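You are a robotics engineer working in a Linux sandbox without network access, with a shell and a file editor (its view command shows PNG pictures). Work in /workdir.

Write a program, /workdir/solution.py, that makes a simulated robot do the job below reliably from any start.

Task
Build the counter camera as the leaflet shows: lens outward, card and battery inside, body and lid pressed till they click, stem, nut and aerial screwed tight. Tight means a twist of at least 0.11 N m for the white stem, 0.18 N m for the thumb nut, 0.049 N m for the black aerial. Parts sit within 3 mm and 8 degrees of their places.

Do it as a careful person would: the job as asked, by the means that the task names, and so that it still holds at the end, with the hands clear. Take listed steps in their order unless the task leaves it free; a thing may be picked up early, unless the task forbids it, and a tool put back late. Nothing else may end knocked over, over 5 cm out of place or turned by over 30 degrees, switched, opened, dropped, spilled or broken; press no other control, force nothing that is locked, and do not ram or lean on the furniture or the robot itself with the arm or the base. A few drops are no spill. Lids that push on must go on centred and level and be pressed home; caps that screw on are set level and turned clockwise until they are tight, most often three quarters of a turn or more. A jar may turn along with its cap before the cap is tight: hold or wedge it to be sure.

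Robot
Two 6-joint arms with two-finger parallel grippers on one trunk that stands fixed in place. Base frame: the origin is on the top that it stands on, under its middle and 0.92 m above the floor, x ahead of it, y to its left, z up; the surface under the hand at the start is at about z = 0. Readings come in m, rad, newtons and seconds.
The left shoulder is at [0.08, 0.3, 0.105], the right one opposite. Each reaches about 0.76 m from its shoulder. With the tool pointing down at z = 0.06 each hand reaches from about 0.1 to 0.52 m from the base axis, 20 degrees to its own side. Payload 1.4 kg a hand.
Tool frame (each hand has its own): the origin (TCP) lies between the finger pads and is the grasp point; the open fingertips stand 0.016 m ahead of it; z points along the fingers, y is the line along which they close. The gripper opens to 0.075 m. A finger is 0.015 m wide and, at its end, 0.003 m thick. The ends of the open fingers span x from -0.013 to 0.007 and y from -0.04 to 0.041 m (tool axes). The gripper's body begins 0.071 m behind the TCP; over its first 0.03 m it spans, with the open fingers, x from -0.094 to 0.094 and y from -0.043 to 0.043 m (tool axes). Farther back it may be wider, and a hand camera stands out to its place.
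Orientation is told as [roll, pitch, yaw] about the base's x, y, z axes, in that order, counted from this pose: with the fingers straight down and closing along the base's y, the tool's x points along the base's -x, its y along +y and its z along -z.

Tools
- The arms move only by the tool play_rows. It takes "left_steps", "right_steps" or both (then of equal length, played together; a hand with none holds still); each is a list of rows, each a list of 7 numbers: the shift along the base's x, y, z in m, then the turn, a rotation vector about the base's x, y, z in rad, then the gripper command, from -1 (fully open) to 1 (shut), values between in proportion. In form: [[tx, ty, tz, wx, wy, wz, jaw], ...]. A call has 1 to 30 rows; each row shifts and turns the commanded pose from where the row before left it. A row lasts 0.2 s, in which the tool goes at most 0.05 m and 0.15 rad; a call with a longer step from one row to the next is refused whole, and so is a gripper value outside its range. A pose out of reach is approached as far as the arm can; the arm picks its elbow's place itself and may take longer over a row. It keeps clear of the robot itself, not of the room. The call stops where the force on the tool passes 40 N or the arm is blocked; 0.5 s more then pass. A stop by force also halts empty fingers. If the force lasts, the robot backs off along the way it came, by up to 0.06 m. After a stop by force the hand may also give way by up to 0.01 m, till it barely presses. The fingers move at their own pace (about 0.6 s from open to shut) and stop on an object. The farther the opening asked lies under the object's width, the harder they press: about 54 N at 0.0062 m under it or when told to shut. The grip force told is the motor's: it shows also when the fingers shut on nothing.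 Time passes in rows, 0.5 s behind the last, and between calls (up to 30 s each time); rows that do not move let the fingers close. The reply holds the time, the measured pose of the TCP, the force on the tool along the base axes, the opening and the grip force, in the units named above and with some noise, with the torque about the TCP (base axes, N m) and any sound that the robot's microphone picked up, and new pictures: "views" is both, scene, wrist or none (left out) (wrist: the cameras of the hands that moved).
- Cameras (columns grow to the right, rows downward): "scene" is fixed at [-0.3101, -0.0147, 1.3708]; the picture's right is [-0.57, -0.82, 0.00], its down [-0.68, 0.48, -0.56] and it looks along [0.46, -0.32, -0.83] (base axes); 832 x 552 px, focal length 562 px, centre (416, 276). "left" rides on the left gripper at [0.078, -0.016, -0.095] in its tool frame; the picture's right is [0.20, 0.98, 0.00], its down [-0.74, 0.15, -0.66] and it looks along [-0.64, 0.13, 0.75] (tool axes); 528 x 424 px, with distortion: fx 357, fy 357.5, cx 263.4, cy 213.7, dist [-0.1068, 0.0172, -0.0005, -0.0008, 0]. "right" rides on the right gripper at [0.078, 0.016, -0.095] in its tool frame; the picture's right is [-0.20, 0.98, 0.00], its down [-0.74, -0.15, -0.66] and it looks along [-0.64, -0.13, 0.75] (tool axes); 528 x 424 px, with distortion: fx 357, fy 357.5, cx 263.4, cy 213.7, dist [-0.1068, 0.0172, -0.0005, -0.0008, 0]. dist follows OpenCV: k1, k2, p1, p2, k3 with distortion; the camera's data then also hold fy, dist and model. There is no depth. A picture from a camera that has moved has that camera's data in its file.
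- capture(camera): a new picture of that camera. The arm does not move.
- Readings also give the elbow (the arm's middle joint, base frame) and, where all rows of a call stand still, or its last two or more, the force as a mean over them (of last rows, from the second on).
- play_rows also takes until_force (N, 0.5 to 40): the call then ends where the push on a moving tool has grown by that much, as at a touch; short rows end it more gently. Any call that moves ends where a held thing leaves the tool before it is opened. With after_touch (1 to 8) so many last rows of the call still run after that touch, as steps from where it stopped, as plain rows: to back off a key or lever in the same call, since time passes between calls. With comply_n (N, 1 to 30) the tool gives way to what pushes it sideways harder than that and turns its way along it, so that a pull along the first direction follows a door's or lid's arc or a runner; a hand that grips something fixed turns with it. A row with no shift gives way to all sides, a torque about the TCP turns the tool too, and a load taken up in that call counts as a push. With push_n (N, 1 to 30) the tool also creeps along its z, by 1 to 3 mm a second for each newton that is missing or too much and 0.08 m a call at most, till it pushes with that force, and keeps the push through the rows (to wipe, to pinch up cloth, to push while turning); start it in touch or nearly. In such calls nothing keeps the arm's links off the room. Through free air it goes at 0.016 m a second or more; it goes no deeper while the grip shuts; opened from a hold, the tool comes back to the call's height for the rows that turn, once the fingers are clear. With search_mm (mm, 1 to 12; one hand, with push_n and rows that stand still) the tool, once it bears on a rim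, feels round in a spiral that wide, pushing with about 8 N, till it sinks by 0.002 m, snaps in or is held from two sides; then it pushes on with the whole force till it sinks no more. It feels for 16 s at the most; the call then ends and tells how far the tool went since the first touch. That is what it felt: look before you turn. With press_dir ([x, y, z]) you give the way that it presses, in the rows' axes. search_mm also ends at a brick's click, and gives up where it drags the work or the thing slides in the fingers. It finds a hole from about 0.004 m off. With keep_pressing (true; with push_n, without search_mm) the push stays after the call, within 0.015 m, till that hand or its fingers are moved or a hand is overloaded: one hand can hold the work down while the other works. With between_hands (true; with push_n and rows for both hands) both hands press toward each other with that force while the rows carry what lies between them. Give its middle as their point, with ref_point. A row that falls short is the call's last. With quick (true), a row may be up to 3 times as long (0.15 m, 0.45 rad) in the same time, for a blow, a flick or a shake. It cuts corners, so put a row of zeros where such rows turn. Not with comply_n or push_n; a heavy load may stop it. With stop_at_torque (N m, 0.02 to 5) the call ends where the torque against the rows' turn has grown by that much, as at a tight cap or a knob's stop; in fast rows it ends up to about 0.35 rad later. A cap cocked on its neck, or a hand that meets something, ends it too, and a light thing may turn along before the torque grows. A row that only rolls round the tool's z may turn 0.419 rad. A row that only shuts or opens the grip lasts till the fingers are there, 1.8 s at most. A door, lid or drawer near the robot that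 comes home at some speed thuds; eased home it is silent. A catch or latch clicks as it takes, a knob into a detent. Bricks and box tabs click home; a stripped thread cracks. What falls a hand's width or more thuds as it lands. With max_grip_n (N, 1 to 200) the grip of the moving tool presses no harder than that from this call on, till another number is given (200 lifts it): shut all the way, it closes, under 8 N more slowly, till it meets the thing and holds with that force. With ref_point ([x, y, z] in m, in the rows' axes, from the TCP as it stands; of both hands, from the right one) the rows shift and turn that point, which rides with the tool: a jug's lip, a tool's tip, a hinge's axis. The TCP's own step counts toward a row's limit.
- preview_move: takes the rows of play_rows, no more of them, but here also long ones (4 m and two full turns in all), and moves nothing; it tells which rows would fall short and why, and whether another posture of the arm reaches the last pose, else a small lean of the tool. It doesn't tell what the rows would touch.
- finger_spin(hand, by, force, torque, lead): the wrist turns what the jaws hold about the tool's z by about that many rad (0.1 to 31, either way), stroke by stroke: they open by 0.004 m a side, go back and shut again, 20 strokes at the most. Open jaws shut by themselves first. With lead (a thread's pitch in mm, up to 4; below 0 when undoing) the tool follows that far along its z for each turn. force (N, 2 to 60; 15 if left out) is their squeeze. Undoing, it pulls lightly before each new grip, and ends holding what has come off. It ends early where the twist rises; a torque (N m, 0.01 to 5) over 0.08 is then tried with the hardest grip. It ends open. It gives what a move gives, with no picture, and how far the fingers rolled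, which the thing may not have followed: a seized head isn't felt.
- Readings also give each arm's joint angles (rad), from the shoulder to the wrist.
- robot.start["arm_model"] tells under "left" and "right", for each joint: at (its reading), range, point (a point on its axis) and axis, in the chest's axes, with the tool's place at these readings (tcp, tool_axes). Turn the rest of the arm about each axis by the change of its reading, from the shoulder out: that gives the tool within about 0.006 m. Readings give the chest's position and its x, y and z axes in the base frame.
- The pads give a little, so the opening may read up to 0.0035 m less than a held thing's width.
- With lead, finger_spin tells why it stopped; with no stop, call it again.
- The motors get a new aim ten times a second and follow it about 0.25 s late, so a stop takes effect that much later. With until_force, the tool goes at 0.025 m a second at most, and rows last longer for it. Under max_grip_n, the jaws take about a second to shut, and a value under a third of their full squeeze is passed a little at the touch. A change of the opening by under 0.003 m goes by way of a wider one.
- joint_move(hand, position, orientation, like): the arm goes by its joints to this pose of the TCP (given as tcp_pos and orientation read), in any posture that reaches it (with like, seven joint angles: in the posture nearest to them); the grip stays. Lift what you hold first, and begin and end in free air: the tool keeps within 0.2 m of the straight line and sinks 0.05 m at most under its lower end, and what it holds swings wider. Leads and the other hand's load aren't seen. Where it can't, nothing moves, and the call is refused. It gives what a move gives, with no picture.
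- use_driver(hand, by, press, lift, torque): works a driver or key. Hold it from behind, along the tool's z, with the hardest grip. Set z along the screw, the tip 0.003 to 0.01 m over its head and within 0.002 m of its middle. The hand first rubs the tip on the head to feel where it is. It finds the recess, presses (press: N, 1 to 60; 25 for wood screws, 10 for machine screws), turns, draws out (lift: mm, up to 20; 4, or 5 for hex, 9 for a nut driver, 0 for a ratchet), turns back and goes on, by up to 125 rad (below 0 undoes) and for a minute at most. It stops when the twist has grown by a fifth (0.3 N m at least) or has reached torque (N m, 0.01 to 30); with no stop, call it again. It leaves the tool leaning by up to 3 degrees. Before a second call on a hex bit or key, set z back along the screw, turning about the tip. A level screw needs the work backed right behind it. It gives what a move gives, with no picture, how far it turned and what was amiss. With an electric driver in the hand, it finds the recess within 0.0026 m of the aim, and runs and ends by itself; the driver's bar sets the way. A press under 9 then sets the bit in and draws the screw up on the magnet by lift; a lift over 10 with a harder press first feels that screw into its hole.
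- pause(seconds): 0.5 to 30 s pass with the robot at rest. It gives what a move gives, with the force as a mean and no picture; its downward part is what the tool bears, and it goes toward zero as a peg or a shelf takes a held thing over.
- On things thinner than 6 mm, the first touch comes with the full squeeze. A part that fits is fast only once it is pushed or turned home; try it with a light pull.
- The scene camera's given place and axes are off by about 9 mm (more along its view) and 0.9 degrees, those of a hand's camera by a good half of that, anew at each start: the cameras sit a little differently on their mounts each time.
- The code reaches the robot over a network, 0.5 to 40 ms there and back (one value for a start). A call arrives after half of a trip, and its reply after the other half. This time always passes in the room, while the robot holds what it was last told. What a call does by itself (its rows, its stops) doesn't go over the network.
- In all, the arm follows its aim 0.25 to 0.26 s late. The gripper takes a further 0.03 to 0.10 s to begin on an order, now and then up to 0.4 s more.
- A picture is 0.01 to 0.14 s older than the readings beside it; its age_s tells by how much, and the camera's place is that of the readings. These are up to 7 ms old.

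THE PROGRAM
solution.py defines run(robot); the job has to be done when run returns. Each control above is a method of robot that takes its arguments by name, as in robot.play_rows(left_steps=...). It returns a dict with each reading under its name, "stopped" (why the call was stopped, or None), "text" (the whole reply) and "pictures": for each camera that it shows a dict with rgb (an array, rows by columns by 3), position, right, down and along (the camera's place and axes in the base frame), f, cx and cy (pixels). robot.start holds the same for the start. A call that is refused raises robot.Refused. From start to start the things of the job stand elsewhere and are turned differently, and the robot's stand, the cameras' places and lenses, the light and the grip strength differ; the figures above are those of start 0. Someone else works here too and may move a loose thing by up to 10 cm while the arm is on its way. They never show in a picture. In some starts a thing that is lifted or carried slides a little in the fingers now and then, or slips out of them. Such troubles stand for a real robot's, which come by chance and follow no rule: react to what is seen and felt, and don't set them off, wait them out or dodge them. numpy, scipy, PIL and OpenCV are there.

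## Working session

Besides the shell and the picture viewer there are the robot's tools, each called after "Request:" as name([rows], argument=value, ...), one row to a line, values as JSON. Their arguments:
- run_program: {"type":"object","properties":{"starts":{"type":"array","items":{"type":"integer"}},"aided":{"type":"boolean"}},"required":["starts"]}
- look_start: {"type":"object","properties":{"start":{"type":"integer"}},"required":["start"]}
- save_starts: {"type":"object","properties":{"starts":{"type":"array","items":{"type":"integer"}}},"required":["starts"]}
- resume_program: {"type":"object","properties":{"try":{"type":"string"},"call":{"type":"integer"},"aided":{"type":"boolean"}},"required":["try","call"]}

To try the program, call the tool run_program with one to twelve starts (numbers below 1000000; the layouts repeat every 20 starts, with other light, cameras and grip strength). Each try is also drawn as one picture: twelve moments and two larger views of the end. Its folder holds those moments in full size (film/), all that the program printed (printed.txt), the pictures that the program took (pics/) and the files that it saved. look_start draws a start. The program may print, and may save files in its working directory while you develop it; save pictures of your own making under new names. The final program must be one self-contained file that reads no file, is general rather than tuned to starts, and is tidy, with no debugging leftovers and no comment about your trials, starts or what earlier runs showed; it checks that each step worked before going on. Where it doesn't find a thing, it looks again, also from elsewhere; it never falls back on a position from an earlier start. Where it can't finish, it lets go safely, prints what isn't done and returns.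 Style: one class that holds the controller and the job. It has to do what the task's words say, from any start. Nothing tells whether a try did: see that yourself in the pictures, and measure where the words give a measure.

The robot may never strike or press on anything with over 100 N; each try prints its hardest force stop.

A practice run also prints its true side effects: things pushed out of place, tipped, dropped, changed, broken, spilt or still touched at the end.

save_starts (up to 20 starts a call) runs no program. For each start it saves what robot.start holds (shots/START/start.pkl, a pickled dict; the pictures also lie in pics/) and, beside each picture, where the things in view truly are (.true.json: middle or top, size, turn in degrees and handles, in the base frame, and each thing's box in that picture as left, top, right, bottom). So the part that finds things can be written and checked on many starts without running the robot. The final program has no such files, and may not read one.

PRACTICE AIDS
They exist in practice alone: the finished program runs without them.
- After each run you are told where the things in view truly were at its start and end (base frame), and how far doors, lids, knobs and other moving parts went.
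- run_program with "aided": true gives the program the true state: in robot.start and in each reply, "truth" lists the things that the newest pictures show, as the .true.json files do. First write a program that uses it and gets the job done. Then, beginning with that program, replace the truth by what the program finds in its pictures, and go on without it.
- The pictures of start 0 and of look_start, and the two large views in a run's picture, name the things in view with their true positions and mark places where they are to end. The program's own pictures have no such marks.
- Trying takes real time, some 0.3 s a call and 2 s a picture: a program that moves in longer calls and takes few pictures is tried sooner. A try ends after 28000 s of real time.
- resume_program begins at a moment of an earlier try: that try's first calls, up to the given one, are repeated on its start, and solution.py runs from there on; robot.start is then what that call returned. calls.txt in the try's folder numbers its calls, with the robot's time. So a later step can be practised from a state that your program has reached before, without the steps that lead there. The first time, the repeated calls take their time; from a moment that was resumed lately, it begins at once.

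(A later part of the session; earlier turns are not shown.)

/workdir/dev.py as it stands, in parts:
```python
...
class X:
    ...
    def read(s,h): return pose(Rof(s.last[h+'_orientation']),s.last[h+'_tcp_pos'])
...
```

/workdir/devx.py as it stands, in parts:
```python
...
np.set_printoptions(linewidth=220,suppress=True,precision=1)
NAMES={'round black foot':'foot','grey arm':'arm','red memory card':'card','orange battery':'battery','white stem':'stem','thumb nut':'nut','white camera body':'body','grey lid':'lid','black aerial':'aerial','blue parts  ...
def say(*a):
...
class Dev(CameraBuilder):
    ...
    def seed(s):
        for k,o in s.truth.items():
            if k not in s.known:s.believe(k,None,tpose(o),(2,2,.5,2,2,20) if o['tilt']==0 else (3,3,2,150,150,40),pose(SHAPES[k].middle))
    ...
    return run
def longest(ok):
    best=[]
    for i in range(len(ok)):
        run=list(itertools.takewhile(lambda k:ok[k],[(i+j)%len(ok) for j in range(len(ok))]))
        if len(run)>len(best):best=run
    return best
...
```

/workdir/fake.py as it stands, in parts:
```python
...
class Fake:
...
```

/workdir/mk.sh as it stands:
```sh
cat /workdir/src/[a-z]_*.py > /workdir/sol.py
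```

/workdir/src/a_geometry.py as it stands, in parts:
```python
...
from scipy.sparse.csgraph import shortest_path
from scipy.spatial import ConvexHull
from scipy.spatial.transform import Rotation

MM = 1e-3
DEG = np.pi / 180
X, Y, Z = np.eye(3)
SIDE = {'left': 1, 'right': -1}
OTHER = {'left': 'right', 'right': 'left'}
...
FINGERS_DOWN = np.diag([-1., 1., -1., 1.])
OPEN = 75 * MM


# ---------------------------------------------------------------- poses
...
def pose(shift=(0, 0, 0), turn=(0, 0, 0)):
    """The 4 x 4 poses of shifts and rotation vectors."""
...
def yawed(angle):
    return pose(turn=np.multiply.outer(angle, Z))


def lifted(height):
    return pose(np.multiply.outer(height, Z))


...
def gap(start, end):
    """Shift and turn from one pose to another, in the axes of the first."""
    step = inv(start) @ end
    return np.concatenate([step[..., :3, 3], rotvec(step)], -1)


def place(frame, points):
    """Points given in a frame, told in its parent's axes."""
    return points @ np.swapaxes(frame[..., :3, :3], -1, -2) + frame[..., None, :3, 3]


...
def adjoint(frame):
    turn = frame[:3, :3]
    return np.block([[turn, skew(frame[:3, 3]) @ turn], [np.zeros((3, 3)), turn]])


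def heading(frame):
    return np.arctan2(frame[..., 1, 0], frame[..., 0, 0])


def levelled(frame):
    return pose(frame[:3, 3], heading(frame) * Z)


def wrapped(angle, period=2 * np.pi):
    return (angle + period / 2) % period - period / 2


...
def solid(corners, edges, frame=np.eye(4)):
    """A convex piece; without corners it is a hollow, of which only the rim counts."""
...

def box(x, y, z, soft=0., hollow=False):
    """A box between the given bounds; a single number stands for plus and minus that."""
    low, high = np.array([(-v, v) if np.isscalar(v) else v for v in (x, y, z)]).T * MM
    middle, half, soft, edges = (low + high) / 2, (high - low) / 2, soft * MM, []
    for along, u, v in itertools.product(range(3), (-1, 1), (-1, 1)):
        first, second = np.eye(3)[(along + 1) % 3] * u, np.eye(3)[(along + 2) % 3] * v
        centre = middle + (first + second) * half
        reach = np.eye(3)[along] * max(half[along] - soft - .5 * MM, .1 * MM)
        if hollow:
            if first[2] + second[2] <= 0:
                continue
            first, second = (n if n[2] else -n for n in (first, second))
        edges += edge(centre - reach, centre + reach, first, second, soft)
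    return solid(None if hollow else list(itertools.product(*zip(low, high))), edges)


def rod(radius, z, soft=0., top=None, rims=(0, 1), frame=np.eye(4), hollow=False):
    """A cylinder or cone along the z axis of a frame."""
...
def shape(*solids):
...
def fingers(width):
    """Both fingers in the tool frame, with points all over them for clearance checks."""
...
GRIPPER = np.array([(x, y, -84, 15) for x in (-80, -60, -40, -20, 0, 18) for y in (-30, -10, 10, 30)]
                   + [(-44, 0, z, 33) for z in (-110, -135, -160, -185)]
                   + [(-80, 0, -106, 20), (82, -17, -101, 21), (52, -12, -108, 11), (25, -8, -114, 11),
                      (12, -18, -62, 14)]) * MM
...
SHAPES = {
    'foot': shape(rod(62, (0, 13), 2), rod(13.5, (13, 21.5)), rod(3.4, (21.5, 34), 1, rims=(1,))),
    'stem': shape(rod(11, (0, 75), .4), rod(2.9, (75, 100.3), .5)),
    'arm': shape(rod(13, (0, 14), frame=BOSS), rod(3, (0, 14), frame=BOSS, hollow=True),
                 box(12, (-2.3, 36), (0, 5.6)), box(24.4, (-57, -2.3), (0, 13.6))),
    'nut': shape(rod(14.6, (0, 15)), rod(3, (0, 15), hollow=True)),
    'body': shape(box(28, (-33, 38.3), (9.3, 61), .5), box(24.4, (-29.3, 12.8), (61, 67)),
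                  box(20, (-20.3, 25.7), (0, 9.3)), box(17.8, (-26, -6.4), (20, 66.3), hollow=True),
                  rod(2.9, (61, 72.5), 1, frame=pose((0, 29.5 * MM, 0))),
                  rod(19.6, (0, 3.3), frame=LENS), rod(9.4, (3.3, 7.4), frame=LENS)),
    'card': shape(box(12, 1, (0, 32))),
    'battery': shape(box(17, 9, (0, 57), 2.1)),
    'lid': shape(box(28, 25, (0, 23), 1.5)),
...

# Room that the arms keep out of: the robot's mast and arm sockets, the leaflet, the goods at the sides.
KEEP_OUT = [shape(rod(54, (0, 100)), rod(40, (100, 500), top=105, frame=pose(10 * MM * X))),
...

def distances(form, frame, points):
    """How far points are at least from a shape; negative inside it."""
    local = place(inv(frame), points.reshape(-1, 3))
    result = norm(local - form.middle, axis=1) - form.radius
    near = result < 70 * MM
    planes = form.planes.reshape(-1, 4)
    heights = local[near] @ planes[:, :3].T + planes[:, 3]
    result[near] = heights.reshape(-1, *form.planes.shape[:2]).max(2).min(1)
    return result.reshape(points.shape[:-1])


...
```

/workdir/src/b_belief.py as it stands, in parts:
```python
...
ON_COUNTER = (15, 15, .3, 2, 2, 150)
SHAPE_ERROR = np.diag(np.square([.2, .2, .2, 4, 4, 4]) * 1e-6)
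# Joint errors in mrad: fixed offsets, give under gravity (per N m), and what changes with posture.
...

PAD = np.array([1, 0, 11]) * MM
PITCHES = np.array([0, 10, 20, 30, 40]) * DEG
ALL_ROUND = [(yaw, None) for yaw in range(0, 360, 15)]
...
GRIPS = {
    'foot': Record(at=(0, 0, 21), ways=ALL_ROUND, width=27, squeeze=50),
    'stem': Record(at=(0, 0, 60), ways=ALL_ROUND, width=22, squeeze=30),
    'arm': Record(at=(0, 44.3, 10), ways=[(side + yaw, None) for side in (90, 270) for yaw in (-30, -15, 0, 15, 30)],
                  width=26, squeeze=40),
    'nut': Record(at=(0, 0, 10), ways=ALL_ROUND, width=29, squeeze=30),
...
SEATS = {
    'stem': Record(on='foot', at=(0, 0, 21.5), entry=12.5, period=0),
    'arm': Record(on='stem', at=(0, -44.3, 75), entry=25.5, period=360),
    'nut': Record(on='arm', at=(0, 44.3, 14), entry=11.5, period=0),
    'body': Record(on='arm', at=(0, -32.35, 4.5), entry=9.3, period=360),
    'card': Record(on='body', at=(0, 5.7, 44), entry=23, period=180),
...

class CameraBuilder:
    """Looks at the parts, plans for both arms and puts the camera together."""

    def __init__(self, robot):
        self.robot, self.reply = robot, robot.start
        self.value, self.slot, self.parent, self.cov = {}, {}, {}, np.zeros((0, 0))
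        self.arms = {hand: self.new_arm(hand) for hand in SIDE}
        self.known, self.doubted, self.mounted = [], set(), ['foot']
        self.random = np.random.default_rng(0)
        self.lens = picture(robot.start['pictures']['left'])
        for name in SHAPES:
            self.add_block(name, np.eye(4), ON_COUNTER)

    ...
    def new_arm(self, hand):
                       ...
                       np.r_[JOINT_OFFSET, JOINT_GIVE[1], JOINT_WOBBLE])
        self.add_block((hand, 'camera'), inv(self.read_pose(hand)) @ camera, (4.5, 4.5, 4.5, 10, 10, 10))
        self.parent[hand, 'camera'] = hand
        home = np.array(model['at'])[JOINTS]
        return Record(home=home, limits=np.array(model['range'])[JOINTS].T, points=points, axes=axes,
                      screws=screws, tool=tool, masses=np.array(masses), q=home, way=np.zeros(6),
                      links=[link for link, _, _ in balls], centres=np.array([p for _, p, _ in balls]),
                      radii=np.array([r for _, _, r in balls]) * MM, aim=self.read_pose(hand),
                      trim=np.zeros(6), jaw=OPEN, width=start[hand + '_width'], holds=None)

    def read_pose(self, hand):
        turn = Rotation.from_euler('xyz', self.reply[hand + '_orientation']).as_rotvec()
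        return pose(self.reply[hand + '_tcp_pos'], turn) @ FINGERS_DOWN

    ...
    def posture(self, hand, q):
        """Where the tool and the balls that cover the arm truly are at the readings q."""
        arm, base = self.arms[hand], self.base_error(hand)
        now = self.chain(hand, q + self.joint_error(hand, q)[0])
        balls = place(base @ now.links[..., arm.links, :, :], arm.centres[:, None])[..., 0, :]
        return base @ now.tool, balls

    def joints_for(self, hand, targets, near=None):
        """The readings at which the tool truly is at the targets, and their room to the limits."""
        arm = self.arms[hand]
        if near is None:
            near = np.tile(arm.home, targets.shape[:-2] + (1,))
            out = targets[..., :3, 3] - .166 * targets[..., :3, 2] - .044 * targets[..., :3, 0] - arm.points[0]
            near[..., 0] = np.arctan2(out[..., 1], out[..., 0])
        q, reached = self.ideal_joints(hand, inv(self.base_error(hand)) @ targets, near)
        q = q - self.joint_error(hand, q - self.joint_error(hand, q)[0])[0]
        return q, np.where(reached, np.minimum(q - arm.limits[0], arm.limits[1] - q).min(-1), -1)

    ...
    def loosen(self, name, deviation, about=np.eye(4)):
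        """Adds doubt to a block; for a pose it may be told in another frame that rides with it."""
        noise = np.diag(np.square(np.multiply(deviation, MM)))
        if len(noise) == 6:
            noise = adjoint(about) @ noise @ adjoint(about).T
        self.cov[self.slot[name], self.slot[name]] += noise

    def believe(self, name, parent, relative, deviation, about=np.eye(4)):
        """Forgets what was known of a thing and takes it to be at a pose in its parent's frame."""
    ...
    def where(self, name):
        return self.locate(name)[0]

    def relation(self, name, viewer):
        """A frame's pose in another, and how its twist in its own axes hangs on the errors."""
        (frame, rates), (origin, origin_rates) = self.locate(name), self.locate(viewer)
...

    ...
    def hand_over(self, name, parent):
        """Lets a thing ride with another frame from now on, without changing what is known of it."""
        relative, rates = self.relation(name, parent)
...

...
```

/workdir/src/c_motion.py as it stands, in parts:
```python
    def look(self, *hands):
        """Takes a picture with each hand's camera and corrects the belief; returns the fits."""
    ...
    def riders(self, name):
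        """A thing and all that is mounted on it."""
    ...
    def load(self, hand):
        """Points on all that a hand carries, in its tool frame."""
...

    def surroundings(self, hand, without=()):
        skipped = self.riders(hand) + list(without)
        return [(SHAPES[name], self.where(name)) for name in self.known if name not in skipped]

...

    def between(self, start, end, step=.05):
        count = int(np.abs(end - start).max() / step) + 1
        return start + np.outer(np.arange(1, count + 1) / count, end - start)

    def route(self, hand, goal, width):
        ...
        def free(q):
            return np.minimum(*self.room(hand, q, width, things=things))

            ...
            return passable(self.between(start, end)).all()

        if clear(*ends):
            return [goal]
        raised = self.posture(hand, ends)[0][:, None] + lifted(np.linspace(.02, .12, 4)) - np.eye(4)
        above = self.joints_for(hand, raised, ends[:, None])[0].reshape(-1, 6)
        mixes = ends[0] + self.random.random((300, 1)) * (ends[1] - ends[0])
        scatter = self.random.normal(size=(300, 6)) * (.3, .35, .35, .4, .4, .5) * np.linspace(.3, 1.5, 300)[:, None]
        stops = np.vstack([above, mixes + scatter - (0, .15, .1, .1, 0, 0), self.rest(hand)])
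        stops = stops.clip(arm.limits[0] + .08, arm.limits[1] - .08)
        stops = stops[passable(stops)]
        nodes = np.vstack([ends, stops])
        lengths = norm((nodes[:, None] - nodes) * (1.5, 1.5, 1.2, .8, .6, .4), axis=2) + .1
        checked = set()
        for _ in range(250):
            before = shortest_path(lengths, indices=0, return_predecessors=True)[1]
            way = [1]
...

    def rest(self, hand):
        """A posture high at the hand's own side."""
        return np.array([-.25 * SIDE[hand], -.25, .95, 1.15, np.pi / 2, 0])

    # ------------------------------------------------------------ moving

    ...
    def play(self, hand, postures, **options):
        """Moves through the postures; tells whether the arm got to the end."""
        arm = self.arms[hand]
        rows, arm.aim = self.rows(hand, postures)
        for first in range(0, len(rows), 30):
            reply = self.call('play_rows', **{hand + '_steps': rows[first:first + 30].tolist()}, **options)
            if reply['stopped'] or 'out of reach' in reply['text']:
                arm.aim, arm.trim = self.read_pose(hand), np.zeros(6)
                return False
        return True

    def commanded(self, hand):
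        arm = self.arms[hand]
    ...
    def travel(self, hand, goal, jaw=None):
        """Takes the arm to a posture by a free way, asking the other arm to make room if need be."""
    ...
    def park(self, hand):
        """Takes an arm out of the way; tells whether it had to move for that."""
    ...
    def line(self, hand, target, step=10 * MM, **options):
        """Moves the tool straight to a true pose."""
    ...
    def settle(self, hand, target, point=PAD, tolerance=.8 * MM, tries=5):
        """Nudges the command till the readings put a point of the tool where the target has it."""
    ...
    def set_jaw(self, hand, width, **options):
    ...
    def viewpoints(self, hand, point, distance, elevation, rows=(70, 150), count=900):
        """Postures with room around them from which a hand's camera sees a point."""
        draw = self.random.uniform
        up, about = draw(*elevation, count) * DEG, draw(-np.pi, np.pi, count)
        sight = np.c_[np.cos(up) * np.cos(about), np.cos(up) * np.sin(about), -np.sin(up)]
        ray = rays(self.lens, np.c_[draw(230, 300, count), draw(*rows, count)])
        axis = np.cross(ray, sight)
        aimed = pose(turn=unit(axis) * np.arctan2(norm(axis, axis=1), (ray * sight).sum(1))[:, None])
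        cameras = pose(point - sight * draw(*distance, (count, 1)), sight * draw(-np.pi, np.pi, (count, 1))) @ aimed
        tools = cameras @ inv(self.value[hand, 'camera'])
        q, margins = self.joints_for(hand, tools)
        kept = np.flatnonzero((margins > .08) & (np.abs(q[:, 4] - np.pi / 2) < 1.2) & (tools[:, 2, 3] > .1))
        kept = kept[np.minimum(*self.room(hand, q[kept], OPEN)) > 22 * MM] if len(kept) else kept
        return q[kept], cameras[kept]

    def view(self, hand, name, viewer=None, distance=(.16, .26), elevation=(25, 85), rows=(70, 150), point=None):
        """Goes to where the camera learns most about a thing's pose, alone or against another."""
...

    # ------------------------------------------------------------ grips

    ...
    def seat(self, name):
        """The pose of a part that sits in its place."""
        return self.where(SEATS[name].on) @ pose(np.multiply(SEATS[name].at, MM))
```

```bash
cd /workdir; export OMP_NUM_THREADS=1; python3 - <<'E'
import re
p='src/a_geometry.py';s=open(p).read()
s=s.replace("""hollow=True)),
}

# Room that""","""hollow=True)),
    'leaflet': shape(solid(list(itertools.product((-.21, .21), (-.0965, .0965), [0]))
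                           + list(itertools.product((-.21, .21), (.038, .0965), [.265])),
                           box(210, (0, 297), (-2, 0), frame=pose(-96.5 * MM * Y, 63 * DEG * X)).edges)),
}

# Room that""")
a=s.index('# Room that the arms keep');b=s.index('def distances')
s=s[:a]+'''# Room that the arms keep out of: the robot's mast and arm sockets, the counter's back and the goods on the left.
KEEP_OUT = [shape(rod(54, (0, 100)), rod(40, (100, 500), top=105, frame=pose(10 * MM * X))),
            *(shape(rod(45, (0, 130), frame=pose((.06, side * .3, 0)))) for side in (1, -1)),
            shape(box((660, 800), 900, (0, 300))), shape(box((-100, 700), (560, 900), (0, 250)))]


'''+s[b:]
s=s.replace("def box(x, y, z, soft=0., hollow=False):","def box(x, y, z, soft=0., frame=np.eye(4), hollow=False):")
s=s.replace("list(itertools.product(*zip(low, high))), edges)","list(itertools.product(*zip(low, high))), edges, frame)")
open(p,'w').write(s)
p='src/b_belief.py';s=open(p).read()
s=s.replace("near[..., 0] = np.arctan2(out[..., 1], out[..., 0])","near[..., 0] = arm.axes[0, 2] * np.arctan2(out[..., 1], out[..., 0])")
s=s.replace("period=0","period=15")
s=s.replace("holds=None)","holds=None,\n                      claim=np.zeros((0, 6)))")
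open(p,'w').write(s)
E
sh mk.sh; cat > /tmp/a.py <<'E'
import sys;sys.path.insert(0,'/workdir')
from devx import *
from fake import Fake
c=CameraBuilder(Fake(0))
for q in ([-.25,-.25,1.6,1.2],[-.2,-.35,1.9,1.1],[-.2,-.2,1.8,1.1],[-.15,-.4,1.85,1.2]):
  for h in SIDE:
    t,b=c.posture(h,np.r_[q,np.pi/2,0]);print(q,h,t[:3,3]*1e3,t[:3,2]*100)
E
python3 /tmp/a.py; grep -n "leaflet" runs/006_start18/*.txt | head -3
```

```text
[-0.25, -0.25, 1.6, 1.2] left [328.9 368.5 246.1] [ 53.2  13.6 -83.6]
[-0.25, -0.25, 1.6, 1.2] right [ 328.8 -368.6  246.2] [ 53.2 -13.6 -83.6]
[-0.2, -0.35, 1.9, 1.1] left [301.9 348.9 182.9] [ 45.4   9.2 -88.6]
[-0.2, -0.35, 1.9, 1.1] right [ 301.8 -349.   182.9] [ 45.4  -9.2 -88.6]
[-0.2, -0.2, 1.8, 1.1] left [330.6 354.8 177.7] [ 41.    8.3 -90.9]
[-0.2, -0.2, 1.8, 1.1] right [ 330.6 -354.8  177.8] [ 40.9  -8.3 -90.9]
[-0.15, -0.4, 1.85, 1.2] left [284.4 333.8 202.3] [ 45.9   6.9 -88.6]
[-0.15, -0.4, 1.85, 1.2] right [ 284.4 -333.9  202.3] [ 45.9  -6.9 -88.6]
```

```bash
cd /workdir; export OMP_NUM_THREADS=1; python3 - <<'E'
p='src/c_motion.py';s=open(p).read()
s=s[:s.index("    # ------------------------------------------------------------ grips")].rstrip()+'\n'
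a=s.index("    def surroundings");b=s.index("    def between")
s=s[:a]+'''    def surroundings(self, hand=None, without=()):
        """Shapes and poses of all that stands on the counter, less what the hand carries."""
        skipped = (self.riders(hand) if hand else []) + list(without)
        return [(SHAPES[name], self.where(name)) for name in self.known if name not in skipped] + self.zones

    def room(self, hand, q, width=None, load=None, things=None):
        """The least clearance at each posture, for the fingers with their load and for the arm."""
        arm = self.arms[hand]
        tool, balls = self.posture(hand, np.reshape(q, (-1, 6)))
        skin = np.vstack([fingers(round(width or arm.width, 3)).skin, self.load(hand) if load is None else load])
        points = np.concatenate([balls, place(tool, skin)], 1)
        free = points[..., 2].copy()
        for form, frame in self.surroundings(hand) if things is None else things:
            free = np.minimum(free, distances(form, frame, points))
        count = len(arm.radii)
        gripper = slice(count - len(GRIPPER), count)
        upper_arm = norm(balls[:, gripper, None] - balls[:, None, :4], axis=-1) - arm.radii[:4] + 10 * MM
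        free[:, gripper] = np.minimum(free[:, gripper], upper_arm.min(-1))
        return free[:, count:].min(1), (free[:, :count] - arm.radii).min(1)

    def cover(self, hand, q):
        """Balls that cover an arm with its fingers and load at each posture."""
        arm = self.arms[hand]
        tool, balls = self.posture(hand, np.reshape(q, (-1, 6)))
        skin = np.vstack([fingers(round(arm.width, 3)).skin[::9], self.load(hand)[::12]])
        return np.concatenate([balls, place(tool, skin)], 1), np.r_[arm.radii, np.full(len(skin), 8 * MM)]

    def apart(self, hand, q):
        """The clearance at each posture from the other arm and from the postures that it has claimed."""
        mate = self.arms[OTHER[hand]]
        points, radii = self.cover(hand, q)
        free = np.full(len(points), np.inf)
        others, sizes = self.cover(OTHER[hand], np.vstack([mate.q, mate.claim]))
        for centres in others:
            gaps = cdist(points.reshape(-1, 3), centres) - sizes
            free = np.minimum(free, (gaps.min(1).reshape(len(points), -1) - radii).min(1))
        return free - 8 * MM

    def claim(self, hand, postures):
        """Keeps the other arm out of the postures in which a hand is about to work."""
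        arm, mate = self.arms[hand], OTHER[hand]
        self.arms[mate].claim, arm.claim = np.zeros((2, 0, 6))
        if self.apart(hand, postures).min() < 10 * MM:
            self.park(mate)
        arm.claim = np.reshape(postures, (-1, 6))

'''+s[b:]
s=s.replace("return np.minimum(*self.room(hand, q, width, things=things))","return np.min([*self.room(hand, q, width, things=things), self.apart(hand, q)], axis=0)")
s=s.replace('''    def rest(self, hand):
        """A posture high at the hand's own side."""
        return np.array([-.25 * SIDE[hand], -.25, .95, 1.15, np.pi / 2, 0])

''','').replace("self.rest(hand)","REST")
s=s.replace('''        kept = kept[np.minimum(*self.room(hand, q[kept], OPEN)) > 22 * MM] if len(kept) else kept
''','''        if len(kept):
            kept = kept[np.min([*self.room(hand, q[kept], OPEN), self.apart(hand, q[kept])], axis=0) > 22 * MM]
''')
s=s.replace('''                arm.aim, arm.trim = self.read_pose(hand), np.zeros(6)
                return False
''','''                arm.aim, arm.trim = self.read_pose(hand), np.zeros(6)
                if arm.holds and 'left the tool' in reply['text']:
                    self.lose(hand)
                return False
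''')
s=s.replace('''        if norm(arm.q - REST) < .1 or''','''        arm.claim = np.zeros((0, 6))
        if norm(arm.q - REST) < .1 or''')
open(p,'w').write(s)
p='src/a_geometry.py';s=open(p).read()
s=s.replace("from scipy.spatial import ConvexHull\n","from scipy.spatial import ConvexHull\nfrom scipy.spatial.distance import cdist\n")
s=s.replace("OPEN = 75 * MM\n","OPEN = 75 * MM\nREST = np.array([-.25, -.25, 1.6, 1.2, np.pi / 2, 0])\n")
open(p,'w').write(s)
p='src/b_belief.py';s=open(p).read()
s=s.replace("        self.random =","        self.zones = [(zone, np.eye(4)) for zone in KEEP_OUT]\n        self.random =")
open(p,'w').write(s)
E
cat > src/d_plan.py <<'E'

    # ------------------------------------------------------------ planning

    def ease(self, hand, tools, widths, things, load=np.zeros((0, 3))):
        """How well each column of tool poses suits a hand with its jaws so wide; below 0: not at all."""
        q, margins = self.joints_for(hand, tools)
        ease = np.minimum(margins.min(0) - .05, .25) / .25
        ease[(np.abs(q[..., 4] - np.pi / 2) > 1.25).any(0)] = -1
        widths = np.broadcast_to(widths, ease.shape)
        for width in np.unique(widths):
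            chosen = np.flatnonzero((ease > 0) & (widths == width))
            if len(chosen):
                tips, arm = self.room(hand, q[:, chosen], min(width, OPEN), load, things)
                free = np.minimum((tips + 2 * MM) / (4 * MM), arm / (12 * MM)).reshape(len(tools), -1).min(0)
                ease[chosen] = np.minimum(ease[chosen], free - .4)
        return ease

    def pick_ease(self, hand, name, frame, things):
        """How well each grip suits a part that lies at a pose."""
        ways = grips(name)
        tools = lifted(np.array([0, HOVER, 2.5 * HOVER]))[:, None] @ frame @ ways.tools
        return self.ease(hand, tools, ways.widths + 2 * GAPE, things)

    def seat_ease(self, hand, name, frame, things):
        """How well each grip suits for taking a part down to its seat, in the best of its turns."""
        ways, seat = grips(name), SEATS[name]
        rises = np.array([seat.drop * MM, seat.entry * MM + HOVER])
        ease = self.ease(hand, frame @ lifted(rises)[:, None] @ ways.tools, ways.widths + GAPE, things)
        alike = np.abs(wrapped(ways.yaws[:, None] - ways.yaws, seat.period * DEG)) < 1e-3
        return np.where(alike & (ways.pitches[:, None] == ways.pitches), ease, -1).max(1)

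    def stroke_plan(self, name, frame, things):
        """The hand and the grips, in clockwise order, for the longest stroke around an upright part."""
        ways, plans = grips(name), []
        tools = frame @ lifted(np.array([0, 6 * MM]))[:, None] @ ways.tools
        for hand in SIDE:
            ease = self.ease(hand, tools, ways.widths + 2 * GAPE, things)
            for pitch in PITCHES:
                ring = np.tile(np.flatnonzero(ways.pitches == pitch)[::-1], 2)
                for first, length in itertools.product(range(len(ALL_ROUND)), range(3, 11)):
                    run = ring[first:first + length]
                    if ease[run].min() > .2:
                        plans.append(Record(hand=hand, tools=ways.tools[run],
                                            worth=np.log(length) + .3 * ease[run].min() + .1 * ease[run].mean() - pitch))
        return max(plans, key=lambda plan: plan.worth, default=None)

    def bearing_worth(self, bearing, lying):
        """How well the rest of the job goes with the arm pointing that way."""
        frames = {'foot': pose(self.where('foot')[:3, 3], bearing * Z)}
        stand, worth = self.surroundings(without=SEATS), 0
        for name, seat in SEATS.items():
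            frames[name] = frames[seat.on] @ pose(np.multiply(seat.at, MM))
            if name not in ('stem', 'nut'):
                later = list(SEATS)[list(SEATS).index(name) + 1:]
                things = stand + [(SHAPES[other], self.where(other)) for other in later]
                seated = {hand: self.seat_ease(hand, name, frames[name], things) - grips(name).costs for hand in SIDE}
                direct = max(np.minimum(seated[hand], lying[name][hand]).max() for hand in SIDE)
                relayed = max(ease.max() for ease in seated.values()) - (2 if name == 'card' else .7)
                ease = max(direct, relayed)
                aside = norm(self.where(name)[:2, 3] - frames['arm'][:2, 3] + .03 * frames['arm'][:2, 1])
                worth += ease - 2 * (ease < -.5) - (name != 'arm') * max(0, 1 - aside / .1) * 3
            stand = stand + [(SHAPES[name], frames[name])]
        return worth

    def choose_bearing(self):
        """Turns the frame of the round stem, and with it all later seats, the way that suits best."""
        lying = {name: {hand: self.pick_ease(hand, name, self.where(name), self.surroundings(without=[name]))
                        - grips(name).costs for hand in SIDE} for name in SEATS if name not in ('stem', 'nut')}
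        bearings = np.arange(18) * 20 * DEG
        worth = np.array([self.bearing_worth(bearing, lying) for bearing in bearings])
        best = bearings[(worth + .5 * np.roll(worth, 1) + .2 * np.roll(worth, -1)).argmax()]
        self.turn_frame('stem', best - heading(self.where('stem')))

    def turn_frame(self, name, angle):
        """Takes the frame of a symmetric thing to be turned about its axis."""
        self.value[name], back = self.value[name] @ yawed(angle), adjoint(yawed(-angle))
        self.cov[self.slot[name]] = back @ self.cov[self.slot[name]]
        self.cov[:, self.slot[name]] = self.cov[:, self.slot[name]] @ back.T

    def transfer_plan(self, name):
        """The hand and grip to take a part with, and a place to set it down on the way if it needs one."""
        things, costs = self.surroundings(without=[name]), grips(name).costs
        lying = np.array([self.pick_ease(hand, name, self.where(name), things) for hand in SIDE])
        seated = np.array([self.seat_ease(hand, name, self.seat(name), things) for hand in SIDE])

        def best(first, second):
            ease = np.minimum(first, second)
            worth = np.where(ease > 0, ease - costs, -9)
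            side, choice = np.unravel_index(worth.argmax(), worth.shape)
            return Record(hand=list(SIDE)[side], choice=choice, worth=worth.max(), relay=None)

        plans = [best(lying, seated)]
        if plans[0].worth < .1 and name != 'card':
            for spot in self.free_spots(name, things):
                relay = np.array([self.pick_ease(hand, name, spot, things) for hand in SIDE])
                plan = best(lying, relay)
                plan.relay, plan.worth = spot, min(plan.worth, best(relay, seated).worth) - .7
                plans.append(plan)
        plan = max(plans, key=lambda plan: plan.worth)
        return plan if plan.worth > -5 else None

    def free_spots(self, name, things, count=40):
        """Poses on the bare counter, in reach of the arms, where a part has room around it."""
        spots = np.c_[self.random.uniform((.17, -.25), (.45, .35), (600, 2)), np.zeros(600)]
        columns = spots[:, None] + np.outer([5, 40, 100, 150], MM * Z)
        free = np.min([distances(form, frame, columns).min(1) for form, frame in things], axis=0)
        spots = spots[np.argsort(-np.minimum(free - SHAPES[name].radius, 40 * MM), kind='stable')[:count]]
        return pose(spots, np.outer(self.random.uniform(0, 2 * np.pi, count), Z))

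    def seat(self, name):
        """The pose of a part that sits in its place."""
        return self.where(SEATS[name].on) @ pose(np.multiply(SEATS[name].at, MM))
E
cat > src/e_job.py <<'E'

    # ------------------------------------------------------------ handling

    def sees(self, name, *hands):
        """Looks with these hands; tells whether one of them found the thing where it is believed to be."""
        return any(name in fits and fits[name].good for fits in self.look(*hands).values())

    def pick(self, hand, name, choice):
        """Takes a part with one of its grips and lifts it; tells whether it is in the hand."""
        arm, ways = self.arms[hand], grips(name)
        grip, width = ways.tools[choice], ways.widths[choice]
        top = place(self.where(name), SHAPES[name].corners)[:, 2].max()
        rise = min(top - place(self.where(name) @ grip, PAD[None])[0, 2] + 1.4 * HOVER, 3 * HOVER)
        postures = self.joints_for(hand, lifted(np.array([rise, 0])) @ self.where(name) @ grip)[0]
        self.claim(hand, postures)
        if not self.travel(hand, postures[0], min(width + 2 * GAPE + 6 * MM, OPEN)):
            return False
        self.loosen(name, (1, 1, 0, 0, 0, 10))
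        if not self.sees(name, hand):
            self.doubted.add(name)
            return False
        self.line(hand, lifted(rise) @ self.where(name) @ grip)
        if self.line(hand, self.where(name) @ grip, until_force=15) and self.sees(name, hand):
            self.settle(hand, self.where(name) @ grip, tolerance=1.2 * MM)
            self.set_jaw(hand, 0, max_grip_n=GRIPS[name].squeeze)
            if -4.5 * MM < arm.width - width < 2.5 * MM:
                self.take_hold(hand, name, grip)
                self.line(hand, lifted(2 * HOVER) @ self.where(hand))
                return arm.holds == name
            self.set_jaw(hand, width + 2 * GAPE)
        self.line(hand, lifted(rise) @ self.where(hand))
        self.doubted.add(name)
        return False

    def take_hold(self, hand, name, grip):
        """Believes a part to sit between the pads, which centre it and set it square."""
        self.arms[hand].holds = name
        pad = pose(PAD)
        slip = gap(pad, self.relation(name, hand)[0] @ grip @ pad) * (1, 0, 1, 0, 1, 0)
        self.believe(name, hand, pad @ pose(slip[:3], slip[3:]) @ inv(grip @ pad), IN_HAND, grip @ pad)

    def let_go(self, hand, parent, deviation):
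        arm = self.arms[hand]
        name, arm.holds = arm.holds, None
        self.hand_over(name, parent)
        self.loosen(name, deviation)
        self.set_jaw(hand, arm.width + GAPE + 2 * MM)

    def lose(self, hand):
        """Notes that a part has slipped out of a hand."""
        name, self.arms[hand].holds = self.arms[hand].holds, None
        self.hand_over(name, None)
        self.known.remove(name)

    def withdraw(self, hand, name):
        """Lifts the open fingers off a part."""
        top = place(self.where(name), SHAPES[name].corners)[:, 2].max()
        rise = top - place(self.where(hand), PAD[None])[0, 2] + 1.4 * HOVER
        self.line(hand, lifted(np.clip(rise, HOVER, 3 * HOVER)) @ self.where(hand))

    def put_down(self, hand, spot):
        """Sets the held part down on the counter."""
        name = self.arms[hand].holds
        postures = self.joints_for(hand, lifted(np.array([2 * HOVER, 0])) @ spot @ inv(self.value[name]))[0]
        self.claim(hand, postures)
        if not self.travel(hand, postures[0]):
            return False
        self.look(hand)
        self.line(hand, lifted(-1.5 * MM) @ spot @ inv(self.value[name]), until_force=10)
        if self.arms[hand].holds:
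            self.let_go(hand, None, ON_COUNTER)
            self.believe(name, None, levelled(self.where(name)) - lifted(self.where(name)[2, 3]) + np.eye(4),
                         (3, 3, .3, 2, 2, 50))
            self.withdraw(hand, name)
        return True

    def fetch(self, name):
        """Gets a part into a hand in a way that suits its seat; returns that hand."""
        for _ in range(6):
            plan = self.transfer_plan(name) if self.find(name) else None
            if plan is None:
                break
            if self.pick(plan.hand, name, plan.choice):
                if plan.relay is None:
                    return plan.hand
                self.put_down(plan.hand, plan.relay)
        return None

    def find(self, name):
        return True

    # ------------------------------------------------------------ fitting

    def held_over(self, hand, rises):
        """Tool poses that hold the hand's part at these heights over its seat."""
        name = self.arms[hand].holds
        return self.seat(name) @ lifted(rises) @ inv(self.value[name])

    def rise(self, name):
        return gap(self.seat(name), self.where(name))[2]

    def approach(self, hand):
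        """Carries the held part over its seat, turned the easiest way, and brings the other camera up."""
        arm = self.arms[hand]
        name, seat = arm.holds, SEATS[arm.holds]
        rises = np.array([seat.entry * MM + HOVER, seat.entry * MM, seat.drop * MM])
        turns = np.arange(0, 360, seat.period) * DEG
        tools = self.seat(name) @ lifted(rises)[:, None] @ yawed(turns) @ inv(self.value[name])
        ease = self.ease(hand, tools, arm.width + GAPE, self.surroundings(hand))
        twist = np.abs(self.joints_for(hand, tools[0])[0][:, 5])
        self.turn_frame(name, -turns[(ease - .1 * twist).argmax()])
        postures = self.joints_for(hand, self.held_over(hand, rises))[0]
        self.claim(hand, postures)
        if not self.travel(hand, postures[0]):
            return []
        self.loosen(name, IN_HAND, inv(self.value[name]) @ pose(PAD))
        self.look(hand)
        mouth = place(self.seat(name), seat.entry * MM * Z[None])[0]
        helps = self.view(OTHER[hand], name, seat.on, (.13, .24), (12, 50), point=mouth)
        return [hand] + [OTHER[hand]] * helps

    def line_up(self, hand, cameras):
        """Brings the held part to rest just over the mouth of its seat, by what the cameras see."""
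        name = self.arms[hand].holds
        entry = SEATS[name].entry * MM
        for clear in (7 * MM, 2.5 * MM, 2.5 * MM, 2.5 * MM):
            if not self.sees(name, *cameras):
                return False
            miss = gap(self.seat(name) @ lifted(entry), self.where(name))
            if norm(miss[:2]) < .6 * MM and miss[2] < 4 * MM and norm(miss[3:]) < .02:
                break
            target = self.held_over(hand, entry + clear)
            if miss[2] > 4 * MM:
                self.line(hand, target, 4 * MM)
            if clear < 4 * MM:
                self.settle(hand, target, self.value[name][:3, 3], .5 * MM)
        return self.arms[hand].holds == name
E
cat > /tmp/p.py <<'E'
p='src/b_belief.py';s=open(p).read()
s=s.replace("PAD = np.array","HOVER, GAPE = 15 * MM, 5 * MM\nPAD = np.array")
s=s.replace("SHAPE_ERROR = np","IN_HAND = (1.5, .5, 1.5, 20, 50, 40)\nSHAPE_ERROR = np")
for n,d in dict(stem=4,arm=0,nut=4,body=0,card=2,battery=2,lid=0,aerial=4).items():
    import re
    s=re.sub(r"('%s': Record\(on=.*?entry=[\d.]+), "%n,r"\1, drop=%d, "%d,s)
s=s.replace('''

class CameraBuilder''','''

@functools.lru_cache(maxsize=None)
def grips(name):
    """All ways to hold a part: tool poses in its frame, with their widths, yaws, pitches and drawbacks."""
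    table = GRIPS[name]
    yaws, widths, pitches = np.array([(yaw * DEG, (width or table.width) * MM, pitch)
                                      for pitch in PITCHES for yaw, width in table.ways]).T
    tools = (pose(np.multiply(table.at, MM), np.outer(yaws, Z)) @ pose(turn=np.outer(-pitches, Y))
             @ FINGERS_DOWN @ pose(-PAD))
    costs = .4 * pitches + .5 * (widths > 5 * widths.min())
    return Record(tools=tools, widths=widths, yaws=yaws, pitches=pitches, costs=costs)


class CameraBuilder''')
open(p,'w').write(s)
p='devx.py';s=open(p).read()
s=s.replace("'blue parts block':'block'}","'blue parts block':'block','camera leaflet':'leaflet'}")
s=s[:s.index('def longest')]
open(p,'w').write(s)
E
python3 /tmp/p.py; sh mk.sh; cat > /tmp/a.py <<'E'
import sys;sys.path.insert(0,'/workdir')
from devx import *
from fake import Fake
os.chdir('/tmp')
def walk(o):
    if isinstance(o,dict):
        if 'name' in o:yield o
        else:
            for v in o.values():yield from walk(v)
    elif isinstance(o,(list,tuple)):
        for v in o:yield from walk(v)
for n in (0,8,9,12,16,23):
    L=pickle.load(open(f'/workdir/runs/005_start{n}/log.pkl','rb'))
    c=Dev(Fake(n%20));c.truth={NAMES[o['name']]:o for o in walk(L) if o['name'] in NAMES};del L;c.seed()
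    print(n,'foot',c.where('foot')[:2,3]*1e3,'missing',set(SHAPES)-set(c.known))
    if set(SHAPES)-set(c.known):continue
    t=time.time()
    for name in SEATS:
        if name=='arm':
            o=c.bearing_worth;W=[]
            c.bearing_worth=lambda *a:(W.append(o(*a)),W[-1])[1]
            c.choose_bearing();print('  worth',np.array(W),'bearing',heading(c.where('stem'))/DEG,'t',time.time()-t)
        p=c.transfer_plan(name);g=grips(name)
        st=c.stroke_plan(name,c.seat(name),c.surroundings(without=[name])) if name in('stem','nut','aerial') else None
        print('  ',name,p and (p.hand,round(g.yaws[p.choice]/DEG),round(g.pitches[p.choice]/DEG),round(p.worth,2),p.relay is not None),st and (st.hand,len(st.tools),round(st.worth,2)))
        c.believe(name,SEATS[name].on,pose(np.multiply(SEATS[name].at,MM)),[1]*6)
    print(time.time()-t)
E
python3 /tmp/a.py
```

```text
0 foot [399.  32.] missing set()
   stem ('left', 15, 20, np.float64(0.86), False) ('left', 10, np.float64(2.31))
  worth [ 1.3 -1.6 -1.4 -1.6 -4.4 -2.  -2.5 -2.7 -3.  -2.1  1.4  2.   1.5 -0.8  2.3 -0.6  1.4  0.9] bearing -140.0 t 5.912303447723389
   arm ('left', 105, 20, np.float64(0.77), False) None
   nut ('left', 45, 20, np.float64(0.86), False) ('left', 9, np.float64(2.02))
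   body ('right', 90, 10, np.float64(0.16), True) None
   card ('right', 180, 30, np.float64(-0.2), False) None
   battery None None
   lid ('left', 90, 30, np.float64(0.79), False) None
   aerial ('left', 0, 30, np.float64(0.79), False) ('left', 7, np.float64(1.65))
10.862130880355835
8 foot [195.  18.] missing set()
   stem ('left', 75, 10, np.float64(0.89), False) ('left', 10, np.float64(2.66))
  worth [ 1.7  1.9  1.4  1.2  0.8  0.8  0.5  0.5  1.2  1.2  1.5  1.4  0.3 -4.8 -4.9 -0.2 -1.5  1.6] bearing 20.000000000000007 t 6.995707988739014
   arm ('left', 300, 10, np.float64(0.54), False) None
   nut ('left', 90, 30, np.float64(0.68), False) ('left', 10, np.float64(2.41))
   body ('right', 90, 30, np.float64(0.76), False) None
   card ('right', 180, 20, np.float64(0.02), False) None
   battery None None
   lid ('right', 180, 30, np.float64(0.5), False) None
   aerial ('left', 0, 30, np.float64(0.79), False) ('right', 6, np.float64(1.55))
10.208195209503174
9 foot [153. -34.] missing set()
   stem ('left', 0, 30, np.float64(0.79), False) ('right', 10, np.float64(2.26))
  worth [ 0.3  1.1  0.5  0.3  1.   2.2  2.4  2.7  1.7 -1.  -7.5 -1.4 -1.4 -3.8 -0.9 -0.1 -4.9  0.7] bearing 140.0 t 5.445559024810791
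   arm ('left', 120, 30, np.float64(0.79), False) None
   nut ('left', 345, 30, np.float64(0.68), False) ('right', 9, np.float64(2.07))
   body ('right', 270, 20, np.float64(0.86), False) None
   card ('left', 0, 20, np.float64(0.02), False) None
   battery None None
   lid ('right', 90, 30, np.float64(0.79), False) None
   aerial ('left', 0, 30, np.float64(0.79), False) ('right', 6, np.float64(1.41))
9.571830749511719
12 foot [330.  12.] missing set()
   stem ('left', 30, 20, np.float64(0.86), False) ('left', 10, np.float64(2.47))
  worth [ 1.3  1.8 -0.6 -0.6 -0.2 -0.2 -0.8 -0.6 -0.3  2.3  2.6  1.8  2.2  1.8  1.5  1.4  0.6  0.8] bearing -160.00000000000003 t 7.099946975708008
   arm ('left', 75, 20, np.float64(0.77), False) None
   nut ('left', 105, 20, np.float64(0.86), False) ('left', 10, np.float64(2.2))
   body ('right', 270, 40, np.float64(0.72), False) None
   card ('right', 180, 30, np.float64(-0.19), False) None
   battery None None
   lid ('left', 90, 30, np.float64(0.79), False) None
   aerial ('left', 0, 30, np.float64(0.79), False) ('left', 8, np.float64(1.7))
10.548919677734375
16 foot [335.  26.] missing set()
   stem ('left', 15, 10, np.float64(0.89), False) ('left', 10, np.float64(2.47))
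  worth [ 2.6 -0.9 -1.1  1.6 -0.8 -1.  -1.  -1.3 -1.6 -1.5  1.2  0.7 -0.1 -2.5  0.8  1.9  2.4  2.6] bearing -20.00000000000001 t 6.37550687789917
   arm ('left', 300, 20, np.float64(0.86), False) None
   nut ('left', 135, 20, np.float64(0.81), False) ('left', 10, np.float64(2.24))
   body ('right', 90, 20, np.float64(0.86), False) None
   card ('right', 90, 20, np.float64(-0.48), False) None
   battery None None
   lid ('right', 90, 30, np.float64(0.79), False) None
   aerial ('left', 0, 30, np.float64(0.77), False) ('right', 8, np.float64(1.74))
9.569505453109741
23 foot [169.  -7.] missing set()
   stem ('left', 30, 10, np.float64(0.93), False) ('right', 9, np.float64(2.4))
  worth [ 0.2  0.4  0.9  1.4  1.5  2.1  0.1 -0.  -0.2 -2.6 -0.3  0.3 -2.8 -3.8 -3.5 -3.4 -2.4  0.9] bearing 100.0 t 6.97476601600647
   arm ('right', 300, 20, np.float64(0.29), False) None
   nut ('left', 15, 20, np.float64(0.86), False) ('right', 9, np.float64(2.22))
   body ('right', 270, 30, np.float64(0.79), False) None
   card ('right', 180, 30, np.float64(-0.19), False) None
   battery None None
   lid ('left', 180, 40, np.float64(0.72), False) None
   aerial ('left', 0, 30, np.float64(0.79), False) ('right', 6, np.float64(1.55))
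10.721906900405884
```

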